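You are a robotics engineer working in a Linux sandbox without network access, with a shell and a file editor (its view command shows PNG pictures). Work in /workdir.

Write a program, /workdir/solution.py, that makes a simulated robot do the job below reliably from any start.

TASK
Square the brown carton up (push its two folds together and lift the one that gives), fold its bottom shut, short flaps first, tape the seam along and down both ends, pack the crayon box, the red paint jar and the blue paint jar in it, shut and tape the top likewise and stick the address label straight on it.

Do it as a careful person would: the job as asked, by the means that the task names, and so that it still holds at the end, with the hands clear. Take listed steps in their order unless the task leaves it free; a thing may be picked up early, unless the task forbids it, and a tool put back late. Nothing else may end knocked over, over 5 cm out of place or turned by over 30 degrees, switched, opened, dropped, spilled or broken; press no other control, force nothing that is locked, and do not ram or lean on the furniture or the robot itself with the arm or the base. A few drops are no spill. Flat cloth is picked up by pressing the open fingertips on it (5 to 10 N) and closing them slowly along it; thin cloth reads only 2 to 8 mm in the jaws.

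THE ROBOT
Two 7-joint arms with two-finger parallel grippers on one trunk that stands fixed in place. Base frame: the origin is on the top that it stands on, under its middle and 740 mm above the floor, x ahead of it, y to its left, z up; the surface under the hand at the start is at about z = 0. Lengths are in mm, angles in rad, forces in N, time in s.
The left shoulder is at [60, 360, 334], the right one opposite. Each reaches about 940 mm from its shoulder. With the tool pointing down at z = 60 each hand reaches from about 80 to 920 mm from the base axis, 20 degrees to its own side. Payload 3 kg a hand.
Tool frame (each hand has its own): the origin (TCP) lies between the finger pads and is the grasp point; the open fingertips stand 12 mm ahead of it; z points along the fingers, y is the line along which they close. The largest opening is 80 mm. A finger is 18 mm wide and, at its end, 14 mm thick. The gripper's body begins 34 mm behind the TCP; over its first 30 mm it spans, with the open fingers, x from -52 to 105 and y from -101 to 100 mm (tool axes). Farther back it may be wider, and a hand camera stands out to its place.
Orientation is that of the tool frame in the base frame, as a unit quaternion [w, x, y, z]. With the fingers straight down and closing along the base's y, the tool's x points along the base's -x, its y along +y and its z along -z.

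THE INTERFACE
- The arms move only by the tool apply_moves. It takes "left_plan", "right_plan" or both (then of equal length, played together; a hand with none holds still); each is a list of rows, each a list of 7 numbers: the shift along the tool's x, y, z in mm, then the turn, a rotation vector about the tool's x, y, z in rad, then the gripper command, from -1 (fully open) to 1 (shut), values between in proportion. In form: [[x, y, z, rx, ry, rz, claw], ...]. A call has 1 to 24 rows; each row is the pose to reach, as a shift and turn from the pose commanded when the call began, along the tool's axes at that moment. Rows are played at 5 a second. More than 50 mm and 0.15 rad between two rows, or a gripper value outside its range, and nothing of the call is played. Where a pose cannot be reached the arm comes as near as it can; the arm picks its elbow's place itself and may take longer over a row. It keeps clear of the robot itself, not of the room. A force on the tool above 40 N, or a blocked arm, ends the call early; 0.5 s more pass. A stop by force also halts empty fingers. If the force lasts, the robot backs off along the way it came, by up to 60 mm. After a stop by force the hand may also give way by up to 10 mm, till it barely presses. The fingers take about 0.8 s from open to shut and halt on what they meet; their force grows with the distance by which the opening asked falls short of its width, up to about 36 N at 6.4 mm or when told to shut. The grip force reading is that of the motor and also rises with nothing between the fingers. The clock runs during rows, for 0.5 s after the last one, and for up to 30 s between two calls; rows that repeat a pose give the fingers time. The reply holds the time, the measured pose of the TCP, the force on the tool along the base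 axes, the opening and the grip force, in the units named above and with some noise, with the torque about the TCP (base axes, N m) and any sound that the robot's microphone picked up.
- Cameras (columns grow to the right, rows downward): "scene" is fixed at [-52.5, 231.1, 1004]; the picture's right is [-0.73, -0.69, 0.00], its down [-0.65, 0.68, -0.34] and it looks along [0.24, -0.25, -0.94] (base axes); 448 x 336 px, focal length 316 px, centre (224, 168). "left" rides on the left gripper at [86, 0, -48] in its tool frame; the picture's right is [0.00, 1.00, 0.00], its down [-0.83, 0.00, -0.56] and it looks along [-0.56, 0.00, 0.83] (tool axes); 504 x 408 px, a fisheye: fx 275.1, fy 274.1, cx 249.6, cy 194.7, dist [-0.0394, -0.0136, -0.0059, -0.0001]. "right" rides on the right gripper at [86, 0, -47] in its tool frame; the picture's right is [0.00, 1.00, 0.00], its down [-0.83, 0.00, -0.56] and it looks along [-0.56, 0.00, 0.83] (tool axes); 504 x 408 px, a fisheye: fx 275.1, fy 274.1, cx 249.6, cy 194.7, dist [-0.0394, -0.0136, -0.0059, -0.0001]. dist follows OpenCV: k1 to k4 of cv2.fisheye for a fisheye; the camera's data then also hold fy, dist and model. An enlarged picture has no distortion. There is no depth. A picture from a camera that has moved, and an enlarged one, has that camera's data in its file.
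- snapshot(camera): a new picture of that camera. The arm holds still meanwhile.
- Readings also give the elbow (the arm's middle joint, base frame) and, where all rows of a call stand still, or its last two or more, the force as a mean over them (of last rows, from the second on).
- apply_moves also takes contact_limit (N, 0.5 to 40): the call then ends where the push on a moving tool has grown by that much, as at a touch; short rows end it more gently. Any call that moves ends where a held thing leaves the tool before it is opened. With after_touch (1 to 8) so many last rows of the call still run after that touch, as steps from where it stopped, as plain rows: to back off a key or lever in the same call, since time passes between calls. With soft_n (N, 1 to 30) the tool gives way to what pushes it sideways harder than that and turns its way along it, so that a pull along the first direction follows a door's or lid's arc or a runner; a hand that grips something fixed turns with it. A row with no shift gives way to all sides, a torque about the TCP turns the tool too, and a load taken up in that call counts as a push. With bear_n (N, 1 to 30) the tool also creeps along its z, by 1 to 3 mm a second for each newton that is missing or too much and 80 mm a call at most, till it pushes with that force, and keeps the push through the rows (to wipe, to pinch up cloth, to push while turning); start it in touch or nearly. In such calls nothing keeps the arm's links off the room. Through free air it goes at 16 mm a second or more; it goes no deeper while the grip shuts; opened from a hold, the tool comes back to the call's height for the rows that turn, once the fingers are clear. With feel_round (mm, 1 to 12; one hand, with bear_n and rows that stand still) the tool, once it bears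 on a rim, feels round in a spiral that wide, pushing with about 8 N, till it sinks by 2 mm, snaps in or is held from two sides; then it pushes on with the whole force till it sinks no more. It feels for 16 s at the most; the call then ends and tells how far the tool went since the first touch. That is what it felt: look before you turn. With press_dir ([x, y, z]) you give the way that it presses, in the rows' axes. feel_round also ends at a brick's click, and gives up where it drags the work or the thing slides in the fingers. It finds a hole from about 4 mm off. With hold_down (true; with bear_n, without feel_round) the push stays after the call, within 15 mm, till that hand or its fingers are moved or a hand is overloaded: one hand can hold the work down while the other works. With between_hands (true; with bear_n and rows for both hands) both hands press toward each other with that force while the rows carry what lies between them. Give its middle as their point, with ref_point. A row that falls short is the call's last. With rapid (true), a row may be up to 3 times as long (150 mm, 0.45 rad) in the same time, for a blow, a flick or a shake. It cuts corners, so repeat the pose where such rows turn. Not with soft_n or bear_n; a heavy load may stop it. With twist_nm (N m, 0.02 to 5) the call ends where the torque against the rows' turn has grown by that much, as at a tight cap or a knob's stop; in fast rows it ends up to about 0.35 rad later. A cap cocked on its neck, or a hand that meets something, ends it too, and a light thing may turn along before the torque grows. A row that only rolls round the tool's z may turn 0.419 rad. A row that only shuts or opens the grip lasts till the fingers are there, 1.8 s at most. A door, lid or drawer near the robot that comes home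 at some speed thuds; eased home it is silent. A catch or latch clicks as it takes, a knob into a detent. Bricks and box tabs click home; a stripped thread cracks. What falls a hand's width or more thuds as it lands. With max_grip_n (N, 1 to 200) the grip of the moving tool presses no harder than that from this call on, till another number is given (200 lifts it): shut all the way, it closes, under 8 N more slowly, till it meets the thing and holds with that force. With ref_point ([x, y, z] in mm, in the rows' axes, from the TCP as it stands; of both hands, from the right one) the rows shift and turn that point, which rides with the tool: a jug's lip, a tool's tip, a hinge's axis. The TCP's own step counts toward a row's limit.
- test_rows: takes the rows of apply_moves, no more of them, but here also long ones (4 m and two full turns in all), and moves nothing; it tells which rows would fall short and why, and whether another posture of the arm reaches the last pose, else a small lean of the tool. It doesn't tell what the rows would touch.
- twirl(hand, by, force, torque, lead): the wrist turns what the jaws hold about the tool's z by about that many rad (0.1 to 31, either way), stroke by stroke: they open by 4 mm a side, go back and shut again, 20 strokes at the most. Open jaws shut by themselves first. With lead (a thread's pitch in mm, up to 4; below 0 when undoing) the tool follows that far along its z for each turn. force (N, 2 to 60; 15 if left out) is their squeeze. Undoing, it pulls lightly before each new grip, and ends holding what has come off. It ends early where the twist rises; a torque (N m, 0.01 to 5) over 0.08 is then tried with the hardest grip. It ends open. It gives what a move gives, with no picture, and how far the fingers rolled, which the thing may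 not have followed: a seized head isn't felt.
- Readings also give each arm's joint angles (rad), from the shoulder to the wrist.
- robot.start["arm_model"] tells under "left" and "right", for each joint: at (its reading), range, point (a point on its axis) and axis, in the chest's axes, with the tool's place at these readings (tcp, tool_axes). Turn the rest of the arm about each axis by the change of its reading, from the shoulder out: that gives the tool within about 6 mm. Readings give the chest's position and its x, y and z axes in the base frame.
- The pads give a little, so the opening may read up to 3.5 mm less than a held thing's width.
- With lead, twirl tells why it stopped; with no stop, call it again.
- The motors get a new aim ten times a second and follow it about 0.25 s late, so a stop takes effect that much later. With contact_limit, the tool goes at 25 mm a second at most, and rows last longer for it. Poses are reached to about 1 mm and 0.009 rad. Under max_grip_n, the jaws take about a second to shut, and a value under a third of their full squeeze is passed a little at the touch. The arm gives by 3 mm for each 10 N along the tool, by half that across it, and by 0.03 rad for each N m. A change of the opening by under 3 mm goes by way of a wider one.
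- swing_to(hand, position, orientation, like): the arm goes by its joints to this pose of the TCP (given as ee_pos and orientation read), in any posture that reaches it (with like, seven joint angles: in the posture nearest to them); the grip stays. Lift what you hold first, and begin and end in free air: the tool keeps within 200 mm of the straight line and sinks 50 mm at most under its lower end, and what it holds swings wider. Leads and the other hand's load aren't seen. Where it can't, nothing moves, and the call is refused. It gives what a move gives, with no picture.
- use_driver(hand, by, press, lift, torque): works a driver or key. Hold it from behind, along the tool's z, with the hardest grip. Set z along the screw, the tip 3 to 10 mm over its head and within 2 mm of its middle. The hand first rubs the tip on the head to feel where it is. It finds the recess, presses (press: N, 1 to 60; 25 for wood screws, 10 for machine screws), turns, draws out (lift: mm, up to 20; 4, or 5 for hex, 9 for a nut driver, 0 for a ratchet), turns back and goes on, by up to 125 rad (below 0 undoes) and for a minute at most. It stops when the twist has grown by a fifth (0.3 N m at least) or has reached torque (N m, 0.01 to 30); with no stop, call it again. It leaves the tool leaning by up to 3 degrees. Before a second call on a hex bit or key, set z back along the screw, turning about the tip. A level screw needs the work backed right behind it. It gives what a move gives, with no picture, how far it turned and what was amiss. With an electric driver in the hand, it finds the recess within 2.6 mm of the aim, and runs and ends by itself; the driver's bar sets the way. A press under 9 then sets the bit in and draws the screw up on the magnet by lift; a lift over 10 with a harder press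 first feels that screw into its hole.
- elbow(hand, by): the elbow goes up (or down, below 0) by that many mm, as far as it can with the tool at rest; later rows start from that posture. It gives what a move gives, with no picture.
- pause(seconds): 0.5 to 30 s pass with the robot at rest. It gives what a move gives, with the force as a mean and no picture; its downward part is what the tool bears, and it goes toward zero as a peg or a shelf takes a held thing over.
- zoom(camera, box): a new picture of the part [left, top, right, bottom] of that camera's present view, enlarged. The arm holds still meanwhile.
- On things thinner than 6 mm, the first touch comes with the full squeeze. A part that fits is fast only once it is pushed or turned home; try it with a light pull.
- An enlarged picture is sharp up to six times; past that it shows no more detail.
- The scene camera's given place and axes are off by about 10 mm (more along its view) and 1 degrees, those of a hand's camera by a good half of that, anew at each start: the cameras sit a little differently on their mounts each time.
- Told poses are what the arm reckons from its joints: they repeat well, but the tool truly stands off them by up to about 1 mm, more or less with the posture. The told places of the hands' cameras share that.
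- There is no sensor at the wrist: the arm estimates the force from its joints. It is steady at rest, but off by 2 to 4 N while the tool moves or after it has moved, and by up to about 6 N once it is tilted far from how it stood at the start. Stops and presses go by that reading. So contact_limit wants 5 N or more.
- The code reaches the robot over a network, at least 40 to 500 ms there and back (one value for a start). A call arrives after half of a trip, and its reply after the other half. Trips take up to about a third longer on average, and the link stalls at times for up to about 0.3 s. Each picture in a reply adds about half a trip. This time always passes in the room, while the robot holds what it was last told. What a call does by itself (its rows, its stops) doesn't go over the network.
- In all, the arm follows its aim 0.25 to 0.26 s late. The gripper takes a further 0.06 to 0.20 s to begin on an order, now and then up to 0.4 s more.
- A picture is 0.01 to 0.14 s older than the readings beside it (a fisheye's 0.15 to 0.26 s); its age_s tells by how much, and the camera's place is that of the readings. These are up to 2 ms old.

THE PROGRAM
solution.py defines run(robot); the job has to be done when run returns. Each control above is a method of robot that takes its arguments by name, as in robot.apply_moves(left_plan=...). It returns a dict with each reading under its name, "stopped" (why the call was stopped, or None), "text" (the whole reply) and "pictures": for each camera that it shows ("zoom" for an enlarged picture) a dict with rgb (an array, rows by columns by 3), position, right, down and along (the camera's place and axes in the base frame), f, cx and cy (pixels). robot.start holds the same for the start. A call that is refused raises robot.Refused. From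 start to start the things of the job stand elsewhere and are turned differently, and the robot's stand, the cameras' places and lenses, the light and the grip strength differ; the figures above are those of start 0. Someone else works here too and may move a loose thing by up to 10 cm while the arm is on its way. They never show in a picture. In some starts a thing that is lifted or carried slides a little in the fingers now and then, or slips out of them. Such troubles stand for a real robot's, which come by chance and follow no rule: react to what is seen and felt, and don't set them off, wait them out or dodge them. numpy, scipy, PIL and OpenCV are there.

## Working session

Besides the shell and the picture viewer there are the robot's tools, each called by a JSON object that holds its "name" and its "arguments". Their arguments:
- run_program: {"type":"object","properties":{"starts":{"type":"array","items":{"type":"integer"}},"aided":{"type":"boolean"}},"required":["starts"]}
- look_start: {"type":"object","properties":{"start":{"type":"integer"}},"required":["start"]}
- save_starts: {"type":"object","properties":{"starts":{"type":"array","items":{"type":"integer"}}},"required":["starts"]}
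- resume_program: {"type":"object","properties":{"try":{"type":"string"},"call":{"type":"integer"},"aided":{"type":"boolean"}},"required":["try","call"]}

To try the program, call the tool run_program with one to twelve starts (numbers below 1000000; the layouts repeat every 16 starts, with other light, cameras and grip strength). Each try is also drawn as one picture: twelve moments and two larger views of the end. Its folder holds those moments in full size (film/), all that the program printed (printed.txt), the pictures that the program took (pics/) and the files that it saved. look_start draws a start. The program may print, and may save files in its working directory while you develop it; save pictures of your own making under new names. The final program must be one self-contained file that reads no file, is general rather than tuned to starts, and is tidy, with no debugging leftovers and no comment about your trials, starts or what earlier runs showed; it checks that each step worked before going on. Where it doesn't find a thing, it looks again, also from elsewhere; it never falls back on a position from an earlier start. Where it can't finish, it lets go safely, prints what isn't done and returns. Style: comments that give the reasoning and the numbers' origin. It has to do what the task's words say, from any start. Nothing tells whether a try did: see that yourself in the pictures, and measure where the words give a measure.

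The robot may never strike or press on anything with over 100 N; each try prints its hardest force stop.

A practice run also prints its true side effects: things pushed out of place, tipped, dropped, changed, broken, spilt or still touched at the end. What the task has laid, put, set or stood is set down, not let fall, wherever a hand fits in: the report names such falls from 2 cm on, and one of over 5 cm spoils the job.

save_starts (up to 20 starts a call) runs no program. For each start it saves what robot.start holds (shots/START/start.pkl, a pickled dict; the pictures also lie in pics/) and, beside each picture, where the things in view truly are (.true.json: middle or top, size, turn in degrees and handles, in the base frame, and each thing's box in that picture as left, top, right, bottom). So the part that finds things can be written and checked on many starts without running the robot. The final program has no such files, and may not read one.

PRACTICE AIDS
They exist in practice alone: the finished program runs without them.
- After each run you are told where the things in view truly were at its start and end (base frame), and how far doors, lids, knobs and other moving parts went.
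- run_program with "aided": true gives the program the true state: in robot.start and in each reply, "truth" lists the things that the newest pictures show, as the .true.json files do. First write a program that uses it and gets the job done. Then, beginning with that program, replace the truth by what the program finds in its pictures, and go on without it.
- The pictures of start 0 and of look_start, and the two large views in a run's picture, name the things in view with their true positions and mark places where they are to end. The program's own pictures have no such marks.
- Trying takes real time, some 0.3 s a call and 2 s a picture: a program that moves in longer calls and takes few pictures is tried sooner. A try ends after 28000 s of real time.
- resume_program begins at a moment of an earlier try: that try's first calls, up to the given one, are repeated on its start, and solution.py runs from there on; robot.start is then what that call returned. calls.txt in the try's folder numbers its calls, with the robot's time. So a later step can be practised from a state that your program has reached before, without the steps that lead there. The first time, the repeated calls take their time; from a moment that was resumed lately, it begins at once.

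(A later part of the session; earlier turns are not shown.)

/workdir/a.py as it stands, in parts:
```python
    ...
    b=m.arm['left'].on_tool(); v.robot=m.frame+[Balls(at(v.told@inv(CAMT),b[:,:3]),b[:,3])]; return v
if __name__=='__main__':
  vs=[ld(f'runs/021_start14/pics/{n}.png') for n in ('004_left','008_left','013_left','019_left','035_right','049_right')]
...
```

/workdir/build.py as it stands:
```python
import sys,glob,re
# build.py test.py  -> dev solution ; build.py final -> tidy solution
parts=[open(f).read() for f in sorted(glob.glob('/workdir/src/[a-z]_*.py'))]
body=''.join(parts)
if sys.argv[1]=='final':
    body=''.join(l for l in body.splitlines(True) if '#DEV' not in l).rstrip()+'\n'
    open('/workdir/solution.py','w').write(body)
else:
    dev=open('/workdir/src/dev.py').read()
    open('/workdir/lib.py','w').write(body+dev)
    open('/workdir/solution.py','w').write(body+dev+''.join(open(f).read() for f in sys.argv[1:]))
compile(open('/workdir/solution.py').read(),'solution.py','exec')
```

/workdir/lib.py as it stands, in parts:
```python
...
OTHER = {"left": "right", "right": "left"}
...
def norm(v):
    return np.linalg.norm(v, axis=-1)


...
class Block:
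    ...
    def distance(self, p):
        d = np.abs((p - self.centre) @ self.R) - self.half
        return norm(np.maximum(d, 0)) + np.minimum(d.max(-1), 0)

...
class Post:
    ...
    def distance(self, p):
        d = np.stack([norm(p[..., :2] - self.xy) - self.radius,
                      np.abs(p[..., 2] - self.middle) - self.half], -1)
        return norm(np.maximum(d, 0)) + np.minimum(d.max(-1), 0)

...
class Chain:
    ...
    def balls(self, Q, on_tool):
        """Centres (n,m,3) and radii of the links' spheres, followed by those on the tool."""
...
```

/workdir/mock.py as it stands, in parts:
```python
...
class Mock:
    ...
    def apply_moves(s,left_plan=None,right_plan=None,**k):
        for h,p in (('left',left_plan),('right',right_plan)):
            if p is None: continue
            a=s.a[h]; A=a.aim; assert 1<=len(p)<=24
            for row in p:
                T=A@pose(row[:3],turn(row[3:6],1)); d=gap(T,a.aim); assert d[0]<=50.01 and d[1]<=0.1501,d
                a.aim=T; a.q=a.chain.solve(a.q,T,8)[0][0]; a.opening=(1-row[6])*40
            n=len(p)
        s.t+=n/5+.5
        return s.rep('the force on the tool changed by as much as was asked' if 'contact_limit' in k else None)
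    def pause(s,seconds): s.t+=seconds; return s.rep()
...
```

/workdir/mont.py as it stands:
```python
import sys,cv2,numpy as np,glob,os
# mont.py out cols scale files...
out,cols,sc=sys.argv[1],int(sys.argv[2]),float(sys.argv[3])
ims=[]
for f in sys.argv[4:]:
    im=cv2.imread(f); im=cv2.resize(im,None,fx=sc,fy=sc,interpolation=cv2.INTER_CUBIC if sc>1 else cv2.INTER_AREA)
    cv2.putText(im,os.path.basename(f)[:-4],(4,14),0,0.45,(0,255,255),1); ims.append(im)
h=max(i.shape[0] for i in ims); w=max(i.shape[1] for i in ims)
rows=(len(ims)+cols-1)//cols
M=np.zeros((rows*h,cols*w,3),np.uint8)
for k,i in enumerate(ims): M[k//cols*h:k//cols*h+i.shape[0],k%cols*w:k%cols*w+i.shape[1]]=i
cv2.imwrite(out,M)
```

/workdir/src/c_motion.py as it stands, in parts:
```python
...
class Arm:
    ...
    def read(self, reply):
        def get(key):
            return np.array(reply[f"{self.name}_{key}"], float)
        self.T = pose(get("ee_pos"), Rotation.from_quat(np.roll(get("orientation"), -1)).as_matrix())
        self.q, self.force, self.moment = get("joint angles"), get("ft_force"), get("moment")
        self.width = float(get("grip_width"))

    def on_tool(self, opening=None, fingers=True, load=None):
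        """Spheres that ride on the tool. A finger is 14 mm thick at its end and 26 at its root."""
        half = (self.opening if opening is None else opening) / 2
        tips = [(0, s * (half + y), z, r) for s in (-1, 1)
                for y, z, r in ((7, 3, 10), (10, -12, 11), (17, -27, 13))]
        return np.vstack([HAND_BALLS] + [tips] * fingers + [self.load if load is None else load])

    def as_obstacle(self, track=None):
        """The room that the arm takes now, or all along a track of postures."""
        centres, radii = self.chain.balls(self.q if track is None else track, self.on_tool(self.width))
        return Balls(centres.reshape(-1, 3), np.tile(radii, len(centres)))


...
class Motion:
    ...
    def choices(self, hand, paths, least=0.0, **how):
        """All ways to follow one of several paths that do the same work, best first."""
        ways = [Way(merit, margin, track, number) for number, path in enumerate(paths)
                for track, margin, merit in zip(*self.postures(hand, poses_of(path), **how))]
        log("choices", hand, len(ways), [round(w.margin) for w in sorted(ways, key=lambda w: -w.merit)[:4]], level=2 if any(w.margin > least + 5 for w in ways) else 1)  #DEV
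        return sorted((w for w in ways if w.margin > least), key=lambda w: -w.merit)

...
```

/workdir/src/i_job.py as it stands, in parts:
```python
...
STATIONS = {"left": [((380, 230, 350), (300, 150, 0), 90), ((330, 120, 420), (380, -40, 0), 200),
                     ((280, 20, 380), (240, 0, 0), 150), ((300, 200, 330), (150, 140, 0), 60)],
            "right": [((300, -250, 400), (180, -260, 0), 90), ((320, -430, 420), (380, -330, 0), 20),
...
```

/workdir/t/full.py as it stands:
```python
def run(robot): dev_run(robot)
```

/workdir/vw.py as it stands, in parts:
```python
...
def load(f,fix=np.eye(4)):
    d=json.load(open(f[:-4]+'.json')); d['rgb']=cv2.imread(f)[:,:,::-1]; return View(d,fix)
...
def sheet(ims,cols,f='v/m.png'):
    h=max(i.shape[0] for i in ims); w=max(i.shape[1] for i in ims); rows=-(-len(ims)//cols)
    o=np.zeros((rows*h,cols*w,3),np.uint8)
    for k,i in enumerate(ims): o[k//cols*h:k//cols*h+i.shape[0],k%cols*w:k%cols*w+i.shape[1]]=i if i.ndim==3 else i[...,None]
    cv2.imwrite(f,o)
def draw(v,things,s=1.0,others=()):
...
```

```bash
cd /workdir && sed -i "s/if 'contact_limit' in k else None/if k.get('contact_limit',99)<=6 else None/" mock.py && cat >> src/dev.py <<'EOF'
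def dev_why(m, hand, track, skip=(), extra=(), other=True, **tool):
    arm = m.arm[hand]; P, r = arm.chain.balls(track, arm.on_tool(**tool)); out = {}
    out['self'] = (norm(P[:, 17:, None] - P[:, None, :8]) - r[17:, None] - r[:8]).min(2)
    P, r = P[:, 6:], r[6:]; out['table'] = P[..., 2] - r
    for n, group in (('frame', m.frame), ('room', m.room), ('extra', extra), ('other', [m.arm[OTHER[hand]].as_obstacle()] * other)):
        for k, s in enumerate(group): out[n + str(k)] = s.distance(P) - r
    for t in m.things:
        if t not in skip: out[t.name] = t.distance(P) - r
    out['joint'] = 100 * np.minimum(track - arm.chain.low, arm.chain.high - track)
    n = min(out, key=lambda n: out[n].min())
    return f'{n}@{tuple(map(int, np.unravel_index(out[n].argmin(), out[n].shape)))}/{len(track)}'
EOF
python3 - <<'EOF'
p='/workdir/src/c_motion.py'; s=open(p).read()
s=s.replace("[round(w.margin) for w in sorted(ways, key=lambda w: -w.merit)[:4]], level","ways and (round(max(ways, key=lambda w: w.merit).margin), dev_why(self, hand, max(ways, key=lambda w: w.merit).track, **how)), level")
open(p,'w').write(s)
EOF
python3 build.py t/full.py && time python3 mock.py 14 | grep -v -e ' rows ' -e ' tape ' -e ' table ' -e ' edges' -e ' span' -e ' press' -e ' rolled' -e holding| uniq | cut -c1-200
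```

```text
#0 STEP 0 finding the things clock 0 real 0 cpu 1
#14 choices left 38 (19 room5@(0, 35)/1)
#27 choices left 33 (11 room5@(0, 47)/1)
#27 choices left 31 (11 room5@(0, 47)/1)
#27 choices left 28 (11 room5@(0, 47)/1)
#27 choices left 38 (11 room5@(0, 47)/1)
#27 choices left 37 (11 room5@(0, 47)/1)
#27 choices left 26 (11 room5@(0, 47)/1)
#27 no look left [300.0 200.0 330.0]
#27 STEP 1 making room clock 22.6 real 0 cpu 1
#33 take leaflet 0.00
#37 STEP 2 squaring the carton clock 37.6 real 1 cpu 1
#64 STEP 3 standing it bottom up clock 108.4 real 10 cpu 10
#66 choices left 3 (3 joint@(3, 4)/24)
#66 choices right 32 (4 table@(1, 38)/24)
#78 squeeze 0.00
#80 STEP 4 folding the bottom shut clock 131.0 real 12 cpu 12
#91 fold short 156 None [0.00 0.00 0.00] [0.00 0.00 0.00]
#101 fold long 94 None [0.00 0.00 0.00] [0.00 0.00 0.00]
#103 STEP 5 taping the bottom clock 179.1 real 14 cpu 14
#168 STEP 6 turning the carton over clock 283.7 real 18 cpu 18
#170 choices left 4 (3 joint@(0, 4)/24)
#180 squeeze 0.00
#192 squeeze 0.00
#194 STEP 7 spreading the top flaps clock 323.3 real 20 cpu 20
#207 fold short -152 None [0.00 0.00 0.00] [0.00 0.00 0.00]
#217 fold long -118 None [0.00 0.00 0.00] [0.00 0.00 0.00]
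#218 STEP 8 parking clock 362.3 real 21 cpu 21
#220 STEP 9 packing the crayon box clock 365.3 real 21 cpu 21
#226 take crayon box 0.00
#234 item at [-32.0 5.00 8.00]
#234 STEP 10 packing the red paint jar clock 385.2 real 21 cpu 22
#240 take red paint jar 0.00
#248 item at [12.0 29.0 8.00]
#248 STEP 11 packing the blue paint jar clock 404.1 real 22 cpu 23
#254 take blue paint jar 0.00
#262 item at [12.0 -29.0 8.00]
#262 STEP 12 folding the top shut clock 424.0 real 23 cpu 23
#273 fold short 160 None [0.00 0.00 0.00] [0.00 0.00 0.00]
#284 fold long 94 None [0.00 0.00 0.00] [0.00 0.00 0.00]
#286 STEP 13 bringing it to the taping place clock 488.0 real 25 cpu 25
#297 squeeze 0.00
#299 STEP 14 taping the top clock 502.5 real 26 cpu 26
#312 choices right 0 ()
#367 STEP 15 sticking on the label clock 612.0 real 34 cpu 34
#379 take label 0.00
#387 choices right 29 (3 other0@(5, 39)/6)
#409 label (0.00 0.00)
#409 STEP 16 clearing the leaflet's place clock 679.1 real 42 cpu 42
#420 squeeze 0.00
#422 STEP 17 parking clock 694.8 real 44 cpu 44
#424 STEP 18 putting the leaflet back clock 697.8 real 44 cpu 44
#431 take leaflet 0.00
#435 DONE 714.3 real 44 cpu 44
mock ok 714.3000000000001 s 435 calls
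real	0m44.438s
user	0m43.048s
sys	0m0.999s
```

```bash
cd /workdir && sed -i 's/((300, 200, 330), (150, 140, 0), 60)/((295, 210, 345), (150, 140, 0), 60)/' src/i_job.py && python3 build.py t/full.py
```

```text
(no output)
```

{"name": "run_program", "arguments": {"starts": [0,1], "aided": true}}

```text
start 0: the program ran to its end; ended at 331 s after 166 calls; force stops 0; side effects: none; picture: runs/050_start0/film.png
truly, at the start (base frame, mm): crayon box middle [363.0, 158.0, 17.0], turned -40.0 degrees; brown carton inside top [73.0, -164.0, 74.0], turned -107.0 degrees; paint jar middle [389.0, 252.0, 26.0], turned -43.0 degrees; paint jar middle [455.0, 191.0, 26.0], turned -43.0 degrees; address label middle [39.0, 128.0, 75.0], turned -76.0 degrees; carton leaflet middle [514.0, -173.0, 133.0], turned -93.0 degrees; goods board middle [392.0, 188.0, 3.0], turned -43.0 degrees; brown carton left top flap middle [198.0, -171.0, 8.0], turned to 0.0 degrees (shut 90.0, open 0.0); brown carton front top flap middle [193.0, -201.0, 2.0], turned to 0.0 degrees (shut 90.0, open 0.0); brown carton back top flap middle [152.0, -335.0, 11.0], turned to 0.0 degrees (shut 90.0, open 0.0); purple painting shirt middle [370.0, 541.0, 6.0], its own corners (two of the hem, then the upper outer ends) [[203.0, 310.0, 8.0], [536.0, 310.0, 3.0], [621.0, 655.0, 3.0], [118.0, 655.0, 8.0]], the middle of its top edge [370.0, 744.0, 6.0], 100% lying open
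truly, at the end (base frame, mm): brown carton middle [476.0, -174.0, 2.0], turned -91.0 degrees; crayon box middle [363.0, 158.0, 17.0], turned -40.0 degrees; address label middle [39.0, 128.0, 75.0], turned -76.0 degrees; brown carton right wall middle [475.0, -292.0, 71.0], turned to 76.6 degrees (shut 90.0, open 0.0); brown carton right bottom flap middle [395.0, -291.0, 71.0], turned to -0.0 degrees (shut 90.0, open 0.0); brown carton right top flap middle [555.0, -292.0, 71.0], turned to 0.0 degrees (shut 90.0, open 0.0); brown carton back wall middle [476.0, -206.0, 142.0], turned to 103.4 degrees (shut 90.0, open 0.0); brown carton back bottom flap middle [392.0, -205.0, 142.0], turned to 0.0 degrees (shut 90.0, open 0.0); brown carton back top flap middle [560.0, -207.0, 142.0], turned to 0.0 degrees (shut 90.0, open 0.0); brown carton left bottom flap middle [397.0, -87.0, 72.0], turned to 0.0 degrees (shut 90.0, open 0.0); brown carton front bottom flap middle [392.0, -173.0, 2.0], turned to 0.1 degrees (shut 90.0, open 0.0); brown carton front top flap middle [560.0, -174.0, 2.0], turned to 0.1 degrees (shut 90.0, open 0.0); brown carton left wall middle [477.0, -88.0, 72.0], turned to 76.6 degrees (shut 90.0, open 0.0); brown carton left top flap middle [557.0, -89.0, 72.0], turned to 0.0 degrees (shut 90.0, open 0.0); red tape gun middle [166.0, -524.0, 29.0], turned 11.0 degrees; goods board middle [392.0, 188.0, 3.0], turned -43.0 degrees
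truly, parts that move: brown carton left top flap turns from 90 (shut) to 0 (open) degrees: 0 at the start, 0 to 0 on the way, 0 at the end; brown carton front top flap turns from 90 (shut) to 0 (open) degrees: 0 at the start, 0 to 0.1 on the way, 0.1 at the end; brown carton back top flap turns from 90 (shut) to 0 (open) degrees: 0 at the start, 0 to 0 on the way, 0 at the end; brown carton left wall turns from 90 (shut) to 0 (open) degrees: 2 at the start, 2 to 130 on the way, 76.6 at the end; brown carton back wall turns from 90 (shut) to 0 (open) degrees: 178 at the start, 50 to 178 on the way, 103.4 at the end; brown carton left bottom flap turns from 90 (shut) to 0 (open) degrees: 0 at the start, 0 to 0 on the way, 0 at the end; brown carton front bottom flap turns from 90 (shut) to 0 (open) degrees: 0 at the start, 0 to 0.1 on the way, 0.1 at the end; brown carton back bottom flap turns from 90 (shut) to 0 (open) degrees: 0 at the start, 0 to 0 on the way, 0 at the end

start 1: the program ran to its end; ended at 59 s after 32 calls; force stops 0; side effects: none; picture: runs/050_start1/film.png
truly, at the start (base frame, mm): crayon box middle [285.0, 76.0, 17.0], turned 109.0 degrees; paint jar middle [214.0, 9.0, 26.0], turned 106.0 degrees; paint jar middle [189.0, 96.0, 26.0], turned 106.0 degrees; address label middle [8.0, 148.0, 75.0], turned -77.0 degrees; carton leaflet middle [526.0, -138.0, 133.0], turned -97.0 degrees; red tape gun middle [165.0, -541.0, 29.0], turned 13.0 degrees
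truly, at the end (base frame, mm): brown carton middle [79.0, -172.0, 2.0], turned -73.0 degrees; crayon box middle [285.0, 76.0, 17.0], turned 109.0 degrees; brown carton inside top [39.0, -184.0, 74.0], turned -73.0 degrees; paint jar middle [214.0, 9.0, 26.0], turned 106.0 degrees; paint jar middle [189.0, 96.0, 26.0], turned 106.0 degrees; address label middle [8.0, 148.0, 75.0], turned -77.0 degrees; goods board middle [245.0, 65.0, 3.0], turned 106.0 degrees; red tape gun middle [165.0, -541.0, 29.0], turned 13.0 degrees; label feeder middle [46.0, 156.0, 38.0], turned -77.0 degrees; brown carton left top flap middle [147.0, -120.0, 8.0], turned to 0.0 degrees (shut 90.0, open 0.0); carton leaflet middle [526.0, -138.0, 133.0], turned -97.0 degrees; brown carton back top flap middle [200.0, -282.0, 11.0], turned to 0.0 degrees (shut 90.0, open 0.0); brown carton front top flap middle [159.0, -148.0, 2.0], turned to 0.0 degrees (shut 90.0, open 0.0); brown carton right wall middle [128.0, -335.0, 4.0], turned to 2.0 degrees (shut 90.0, open 0.0); orange painting shirt middle [330.0, 541.0, 2.0], its own corners (two of the hem, then the upper outer ends) [[163.0, 310.0, 2.0], [497.0, 310.0, 2.0], [582.0, 656.0, 2.0], [77.0, 656.0, 3.0]], the middle of its top edge [330.0, 744.0, 2.0], 100% lying open; purple painting shirt middle [370.0, 541.0, 6.0], its own corners (two of the hem, then the upper outer ends) [[203.0, 310.0, 8.0], [536.0, 310.0, 3.0], [621.0, 655.0, 3.0], [118.0, 655.0, 8.0]], the middle of its top edge [370.0, 744.0, 6.0], 100% lying open
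truly, parts that move: brown carton right top flap turns from 90 (shut) to 0 (open) degrees: -0 at the start, -0 to -0 on the way, -0 at the end; brown carton back top flap turns from 90 (shut) to 0 (open) degrees: 0 at the start, 0 to 0 on the way, 0 at the end; brown carton back wall turns from 90 (shut) to 0 (open) degrees: 178 at the start, 178 to 178 on the way, 178 at the end; brown carton front top flap turns from 90 (shut) to 0 (open) degrees: 0 at the start, 0 to 0 on the way, 0 at the end; brown carton left top flap turns from 90 (shut) to 0 (open) degrees: 0 at the start, 0 to 0 on the way, 0 at the end; brown carton left wall turns from 90 (shut) to 0 (open) degrees: 2 at the start, 2 to 2 on the way, 2 at the end; brown carton back bottom flap turns from 90 (shut) to 0 (open) degrees: 0 at the start, 0 to 0 on the way, 0 at the end; brown carton front bottom flap turns from 90 (shut) to 0 (open) degrees: 0 at the start, 0 to 0 on the way, 0 at the end
```

```bash
cd /workdir; for d in $(ls -d runs/* | tail -2); do echo $d; grep -v '^  ' $d/log.txt | cut -c1-200 | tail -70; done
```

```text
runs/050_start0
#0 STEP 0 finding the things clock 0 real 0 cpu 0
#13 calibrated right [10.1 3.14 0.53] [0.20 -0.15 0.16] 252 (47 34 40 62 56 82)
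#13 choices left 38 (19 room5@(0, 35)/1)
#14 swing left [404.2 210.8 256.9] q [0.03 0.06 0.19 2.23 0.34 1.64 0.07] off 0.17 None
#29 calibrated left [3.56 4.46 -7.12] [-0.15 0.39 -0.43] 381 (69 66 77 76 35 59)
#29 spot leaflet 150 sup 0.74 [515.5 -173.7] -92.6 moved 10.3 ERR [-0.67 -1.50] -0.40 z 133.0 tilt 0
#29 spot carton 180 sup 0.78 [93.0 -243.5] -106.8 moved 71.7 ERR [-0.40 -0.39] -0.16 z 2.00 tilt 0
#29 spot tape gun 160 sup 0.97 [165.5 -523.1] 11.0 moved 17.5 ERR [0.35 -0.99] 0.03 z 29.0 tilt 0
#29 spot label 110 sup 0.94 [39.4 128.6] 13.7 moved 32.8 ERR [-0.55 -0.43] 0.34 z 75.0 tilt 0
#29 spot crayon box 230 sup 0.84 [363.6 156.6] 49.5 moved 64.9 ERR [0.66 1.33] 0.52 z 17.0 tilt 0
#29 spot red paint jar 230 sup 0.87 [389.4 251.9] 0.00 moved 153.9 ERR [-0.36 0.14] -43.0 z 26.0 tilt 0
#29 spot blue paint jar 230 sup 0.86 [454.3 190.3] 0.00 moved 160.5 ERR [0.68 0.66] -43.0 z 26.0 tilt 0
#29 spot goods board 80 sup 0.91 [392.4 188.6] -43.0 moved 14.9 ERR [0.11 -0.73] -0.00 z 3.00 tilt 0
#29 STEP 1 making room clock 33.3 real 42 cpu 14
#30 choices right 18 (5 room0@(5, 16)/37)
#33 spot leaflet 16 sup 0.59 [515.2 -171.7] -92.9 moved 2.10 ERR [1.41 -1.14] -0.05 z 133.0 tilt 0
#35 take leaflet 3.00
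#39 spot leaflet 16 sup 0.57 [496.2 -828.3] -90.6 moved 16.0 ERR [-1.28 1.74] 0.56 z 133.0 tilt 0
#39 STEP 2 squaring the carton clock 63.2 real 61 cpu 14
#42 spot carton 16 sup 0.46 [93.5 -243.2] -107.0 moved 0.56 ERR [-0.01 -1.05] 0.05 z 2.00 tilt 0
#42 spot carton 130 sup 0.46 [93.7 -243.2] -107.0 moved 0.79 ERR [0.06 -1.29] 0.05 z 2.00 tilt 0
#48 spot carton 200 sup 0.61 [93.5 -243.0] -106.7 moved 0.71 ERR [0.22 -0.59] -0.27 z 2.00 tilt 0
#51 spot carton 16 sup 0.64 [91.7 -244.0] -107.0 moved 2.02
#53 rows left t 92.3 [181.5 -157.0 23.1] err [0.16 -0.58 13.7] 0.00 F [4.40 -0.10 -0.60] w 80.2 q [1.26 0.54 0.06 2.25 -0.08 0.36 -2.83] stopped in row 5 (left hand): touch
#58 spot carton 16 sup 0.79 [476.7 -248.5] -90.8 moved 1.95
#64 spot carton 16 sup 0.60 [478.5 -246.0] -90.5 moved 3.05 ERR [1.01 -1.13] -0.47 z 2.00 tilt 0
#66 rows left t 115.5 [480.1 -56.8 13.6] err [-0.13 0.19 7.07] 0.00 F [1.70 -0.50 2.30] w 50.2 q [0.87 0.67 -0.07 2.07 0.52 0.33 -1.25] stopped in row 8 (left hand): touch
#66 table left -0.16 [1.70 -0.50 2.30]
#67 rows right t 117.8 [476.7 -436.7 13.9] err [-0.05 -0.40 6.39] 0.00 F [-0.10 -2.30 4.00] w 50.2 q [-0.52 0.44 0.29 2.51 0.58 0.34 0.77] stopped in row 8 (right hand): touch
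#67 table right -0.68 [-0.10 -2.30 4.00]
#69 edges [-169.8 2.39 3.61] [168.9 1.13 10.4] [-1.30 59.2 4.10]
#70 span 331.0 [0.50 26.4 -4.30]
#75 STEP 3 standing it bottom up clock 161.2 real 146 cpu 28
#77 choices right 35 (4 table@(0, 38)/24)
#86 spot carton 16 sup 0.23 [474.6 -179.8] 89.4 moved 4.83 ERR [5.77 -1.31] -0.36 z 2.00 tilt 0
#86 spot carton 130 sup 0.24 [474.4 -179.5] 89.6 moved 4.98 ERR [5.51 -1.59] -0.59 z 2.00 tilt 0
#93 spot carton 200 sup 0.44 [475.9 -193.8] 88.4 moved 16.1 ERR [19.7 0.44] 0.64 z 2.00 tilt 0
#94 swing left [510.6 91.2 341.5] q [0.93 -0.05 -0.21 2.14 -0.64 1.18 -0.43] off 0.17 None
#102 swing right [397.3 -87.8 278.4] q [0.31 0.02 0.67 2.26 -0.70 1.50 -0.22] off 0.59 None
#105 spot carton 200 sup 0.49 [474.4 -200.0] 89.4 moved 22.5 ERR [26.0 -1.34] -0.36 z 2.00 tilt 0
#112 spot carton 200 sup 0.53 [474.4 -201.3] 89.7 moved 23.7 ERR [27.3 -1.48] -0.70 z 2.00 tilt 0
#112 choices left 1 (0 joint@(0, 6)/24)
#112 choices right 48 (4 table@(1, 38)/24)
#112 choices left 5 (2 joint@(3, 4)/24)
#112 choices right 26 (4 table@(1, 38)/24)
#122 spot carton 16 sup 0.28 [481.1 -181.3] 91.1 moved 21.1 ERR [7.35 4.98] -2.14 z 2.00 tilt 0
#122 spot carton 130 sup 0.27 [475.9 -180.8] 89.4 moved 20.6 ERR [6.75 -0.05] -0.36 z 2.00 tilt 0
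#128 spot carton 200 sup 0.53 [474.6 -199.0] 89.6 moved 2.26 ERR [25.0 -1.20] -0.59 z 2.00 tilt 0
#128 choices left 0 ()
#128 choices right 33 (4 table@(1, 38)/24)
#128 choices left 2 (1 joint@(0, 6)/24)
#128 choices right 41 (4 table@(1, 38)/24)
#134 spot carton 16 sup 0.20 [481.9 -181.0] 88.8 moved 19.4 ERR [6.88 6.02] 0.19 z 2.00 tilt 0
#134 spot carton 130 sup 0.21 [473.4 -181.0] 89.5 moved 18.0 ERR [7.03 -2.56] -0.47 z 2.00 tilt 0
#137 swing left [393.0 -108.3 277.1] q [1.05 0.04 0.00 2.27 2.07 0.12 0.52] off 0.23 None
#139 spot carton 200 sup 0.63 [474.6 -198.0] 89.6 moved 1.00 ERR [24.0 -1.20] -0.59 z 2.00 tilt 0
#139 choices left 5 (2 joint@(3, 4)/24)
#139 choices right 36 (4 table@(1, 38)/24)
#147 spot carton 16 sup 0.22 [480.9 -181.5] 89.0 moved 17.6 ERR [7.42 5.00] -0.03 z 2.00 tilt 0
#147 spot carton 130 sup 0.29 [476.6 -181.3] 89.8 moved 16.9 ERR [7.25 0.65] -0.81 z 2.00 tilt 0
#153 spot carton 200 sup 0.69 [474.6 -197.5] 89.9 moved 0.50 ERR [23.5 -1.34] -0.92 z 2.00 tilt 0
#153 choices left 5 (1 joint@(3, 4)/24)
#153 choices right 35 (4 table@(1, 38)/24)
#160 spot carton 16 sup 0.20 [473.6 -180.3] 88.7 moved 17.3 ERR [6.31 -2.23] 0.31 z 2.00 tilt 0
#160 spot carton 130 sup 0.20 [473.6 -180.3] 88.8 moved 17.3 ERR [6.30 -2.25] 0.19 z 2.00 tilt 0
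#164 swing left [392.5 -107.7 277.8] q [0.87 0.04 0.18 2.28 2.07 0.11 0.52] off 0.16 None
#166 spot carton 200 sup 0.60 [474.6 -197.5] 89.5 moved 0.00 ERR [23.5 -1.16] -0.47 z 2.00 tilt 0
#166 CRASH Traceback (most recent call last):
<run_path>.Failed: the carton was never where the hands came to it

runs/050_start1
#0 STEP 0 finding the things clock 0 real 0 cpu 0
#14 calibrated right [3.79 -2.64 -4.46] [-0.47 0.13 -0.01] 326 (51 26 35 66 59 76)
#14 choices left 38 (19 room5@(0, 35)/1)
#31 calibrated left [0.54 -4.23 -1.10] [0.35 -0.11 0.00] 509 (82 59 116 104 76 46)
#31 spot leaflet 150 sup 0.72 [526.3 -137.6] -97.1 moved 31.9 ERR [0.42 -0.24] 0.09 z 133.0 tilt 0
#31 spot carton 180 sup 0.85 [100.0 -240.0] -73.1 moved 64.0 ERR [-1.17 -0.29] 0.06 z 2.00 tilt 0
#31 spot tape gun 160 sup 0.97 [163.3 -539.9] 13.1 moved 6.66 ERR [1.36 -1.44] -0.11 z 29.0 tilt 0
#31 spot label 110 sup 0.91 [9.23 148.2] 12.9 moved 23.9 ERR [-1.24 0.11] 0.11 z 75.0 tilt 0
#31 spot crayon box 230 sup 0.98 [285.3 76.4] 17.2 moved 50.1 ERR [-0.37 -0.30] 1.81 z 17.0 tilt 0
#31 spot red paint jar 230 sup 0.98 [214.0 9.87] 0.00 moved 146.1 ERR [-0.02 -0.87] 16.0 z 26.0 tilt 0
#31 spot blue paint jar 230 sup 0.97 [189.9 96.1] 0.00 moved 122.5 ERR [-0.85 -0.08] 16.0 z 26.0 tilt 0
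#31 spot goods board 80 sup 0.94 [244.5 64.8] -74.0 moved 15.3 ERR [-0.06 0.58] 0.04 z 3.00 tilt 0
#31 STEP 1 making room clock 44.4 real 48 cpu 14
#32 choices right 19 (-18 room0@(5, 16)/38)
#32 choices right 27 (-18 room0@(5, 16)/38)
#32 choices right 28 (-18 room0@(5, 16)/38)
#32 choices right 24 (-18 room0@(5, 16)/38)
#32 choices right 18 (-18 room0@(5, 16)/38)
#32 choices right 26 (-18 room0@(5, 16)/38)
#32 CRASH elf.leaflet, "right",
<run_path>.Failed: the right hand found no way to [ 454. -103.  327.]
```

```bash
cd /workdir && ls runs/050_start0 runs/050_start0/pics/*.png | tr '\n' ' ' | sed 's#runs/050_start0/##g'; python3 mont.py v/m.png 4 0.62 runs/050_start0/pics/{033,039}_right.png runs/050_start0/pics/{042,063}_left.png runs/050_start0/pics/{064_right,085_left,086_right,093_left}.png runs/050_start0/film/0{1,2,5}*.png
```

```text
pics/000_left.png pics/000_right.png pics/000_scene.png pics/004_right.png pics/008_right.png pics/011_right.png pics/015_right.png pics/018_left.png pics/026_left.png pics/031_left.png pics/034_left.png pics/039_right.png pics/047_right.png pics/051_left.png pics/059_left.png pics/063_left.png pics/072_left.png pics/079_left.png pics/080_right.png pics/106_left.png pics/107_right.png pics/115_left.png pics/129_right.png pics/137_left.png pics/148_left.png pics/149_right.png pics/155_left.png pics/161_left.png pics/162_right.png pics/168_left.png pics/175_left.png pics/176_right.png pics/183_left.png pics/190_left.png pics/191_right.png pics/197_left.png  runs/050_start0: calls.txt film film.png log.txt pics printed.txt solution.py spot105_car200.pkl spot112_car200.pkl spot122_car130.pkl spot122_car16.pkl spot128_car200.pkl spot134_car130.pkl spot134_car16.pkl spot139_car200.pkl spot147_car130.pkl spot147_car16.pkl spot153_car200.pkl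 spot160_car130.pkl spot160_car16.pkl spot166_car200.pkl spot33_lea16.pkl spot39_lea16.pkl spot42_car130.pkl spot42_car16.pkl spot48_car200.pkl spot51_car16.pkl spot64_car16.pkl spot86_car130.pkl spot86_car16.pkl spot93_car200.pkl step0.pkl step1.pkl step2.pkl step3.pkl truth.json [ WARN:0@0.008] global loadsave.cpp:275 findDecoder imread_('runs/050_start0/pics/033_right.png'): can't open/read file: check file path/integrity
Traceback (most recent call last):
  File "/workdir/mont.py", line 6, in <module>
    im=cv2.imread(f); im=cv2.resize(im,None,fx=sc,fy=sc,interpolation=cv2.INTER_CUBIC if sc>1 else cv2.INTER_AREA)
                         ~~~~~~~~~~^^^^^^^^^^^^^^^^^^^^^^^^^^^^^^^^^^^^^^^^^^^^^^^^^^^^^^^^^^^^^^^^^^^^^^^^^^^^^^^
cv2.error: OpenCV(4.12.0) /io/opencv/modules/imgproc/src/resize.cpp:4208: error: (-215:Assertion failed) !ssize.empty() in function 'resize'
```

View /workdir/v/m.png

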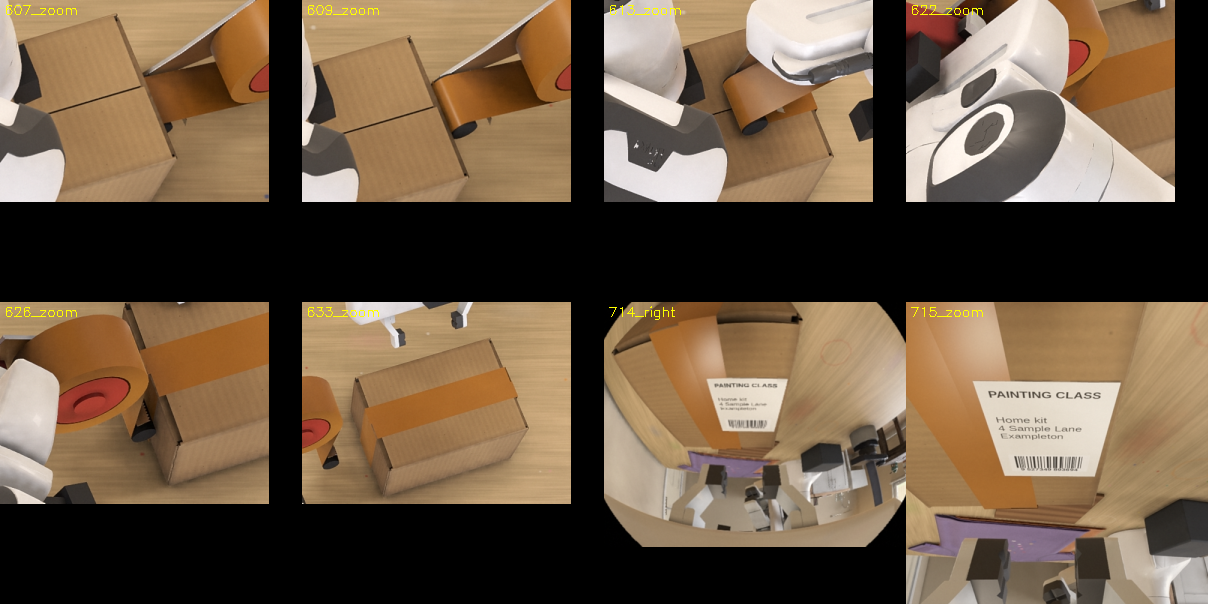

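```bash
cd /workdir && head -12 runs/050_start0/calls.txt; tail -2 runs/050_start0/calls.txt; cat > sp.py <<'EOF'
import sys,pickle
from vw import *
def show(files,cols=4,s=0.7):
    ims=[]
    for f in files:
        thing,views,others,reach,spin,T,t=pickle.load(open(f,'rb')); thing.T=T
        for v in views[:4]:
            im=draw(v,[thing],s,others); cv2.putText(im,f.split('/',1)[1][4:-4],(4,14),0,.45,(0,255,255)); ims.append(im)
    sheet(ims,cols)
if __name__=='__main__': show(sys.argv[3:],int(sys.argv[1]),float(sys.argv[2]))
EOF
python3 sp.py 4 0.75 runs/050_start0/spot{33_lea16,39_lea16,42_car16,64_car16,86_car16,93_car200}.pkl
```

```text
1 1.2 s apply_moves
2 3.0 s swing_to
3 4.1 s pause
4 4.2 s snapshot
5 6.2 s swing_to
6 7.3 s pause
7 7.4 s snapshot
8 9.8 s swing_to
9 10.9 s pause
10 10.9 s snapshot
11 12.7 s swing_to
12 13.8 s pause
165 330.7 s pause
166 330.8 s snapshot
```

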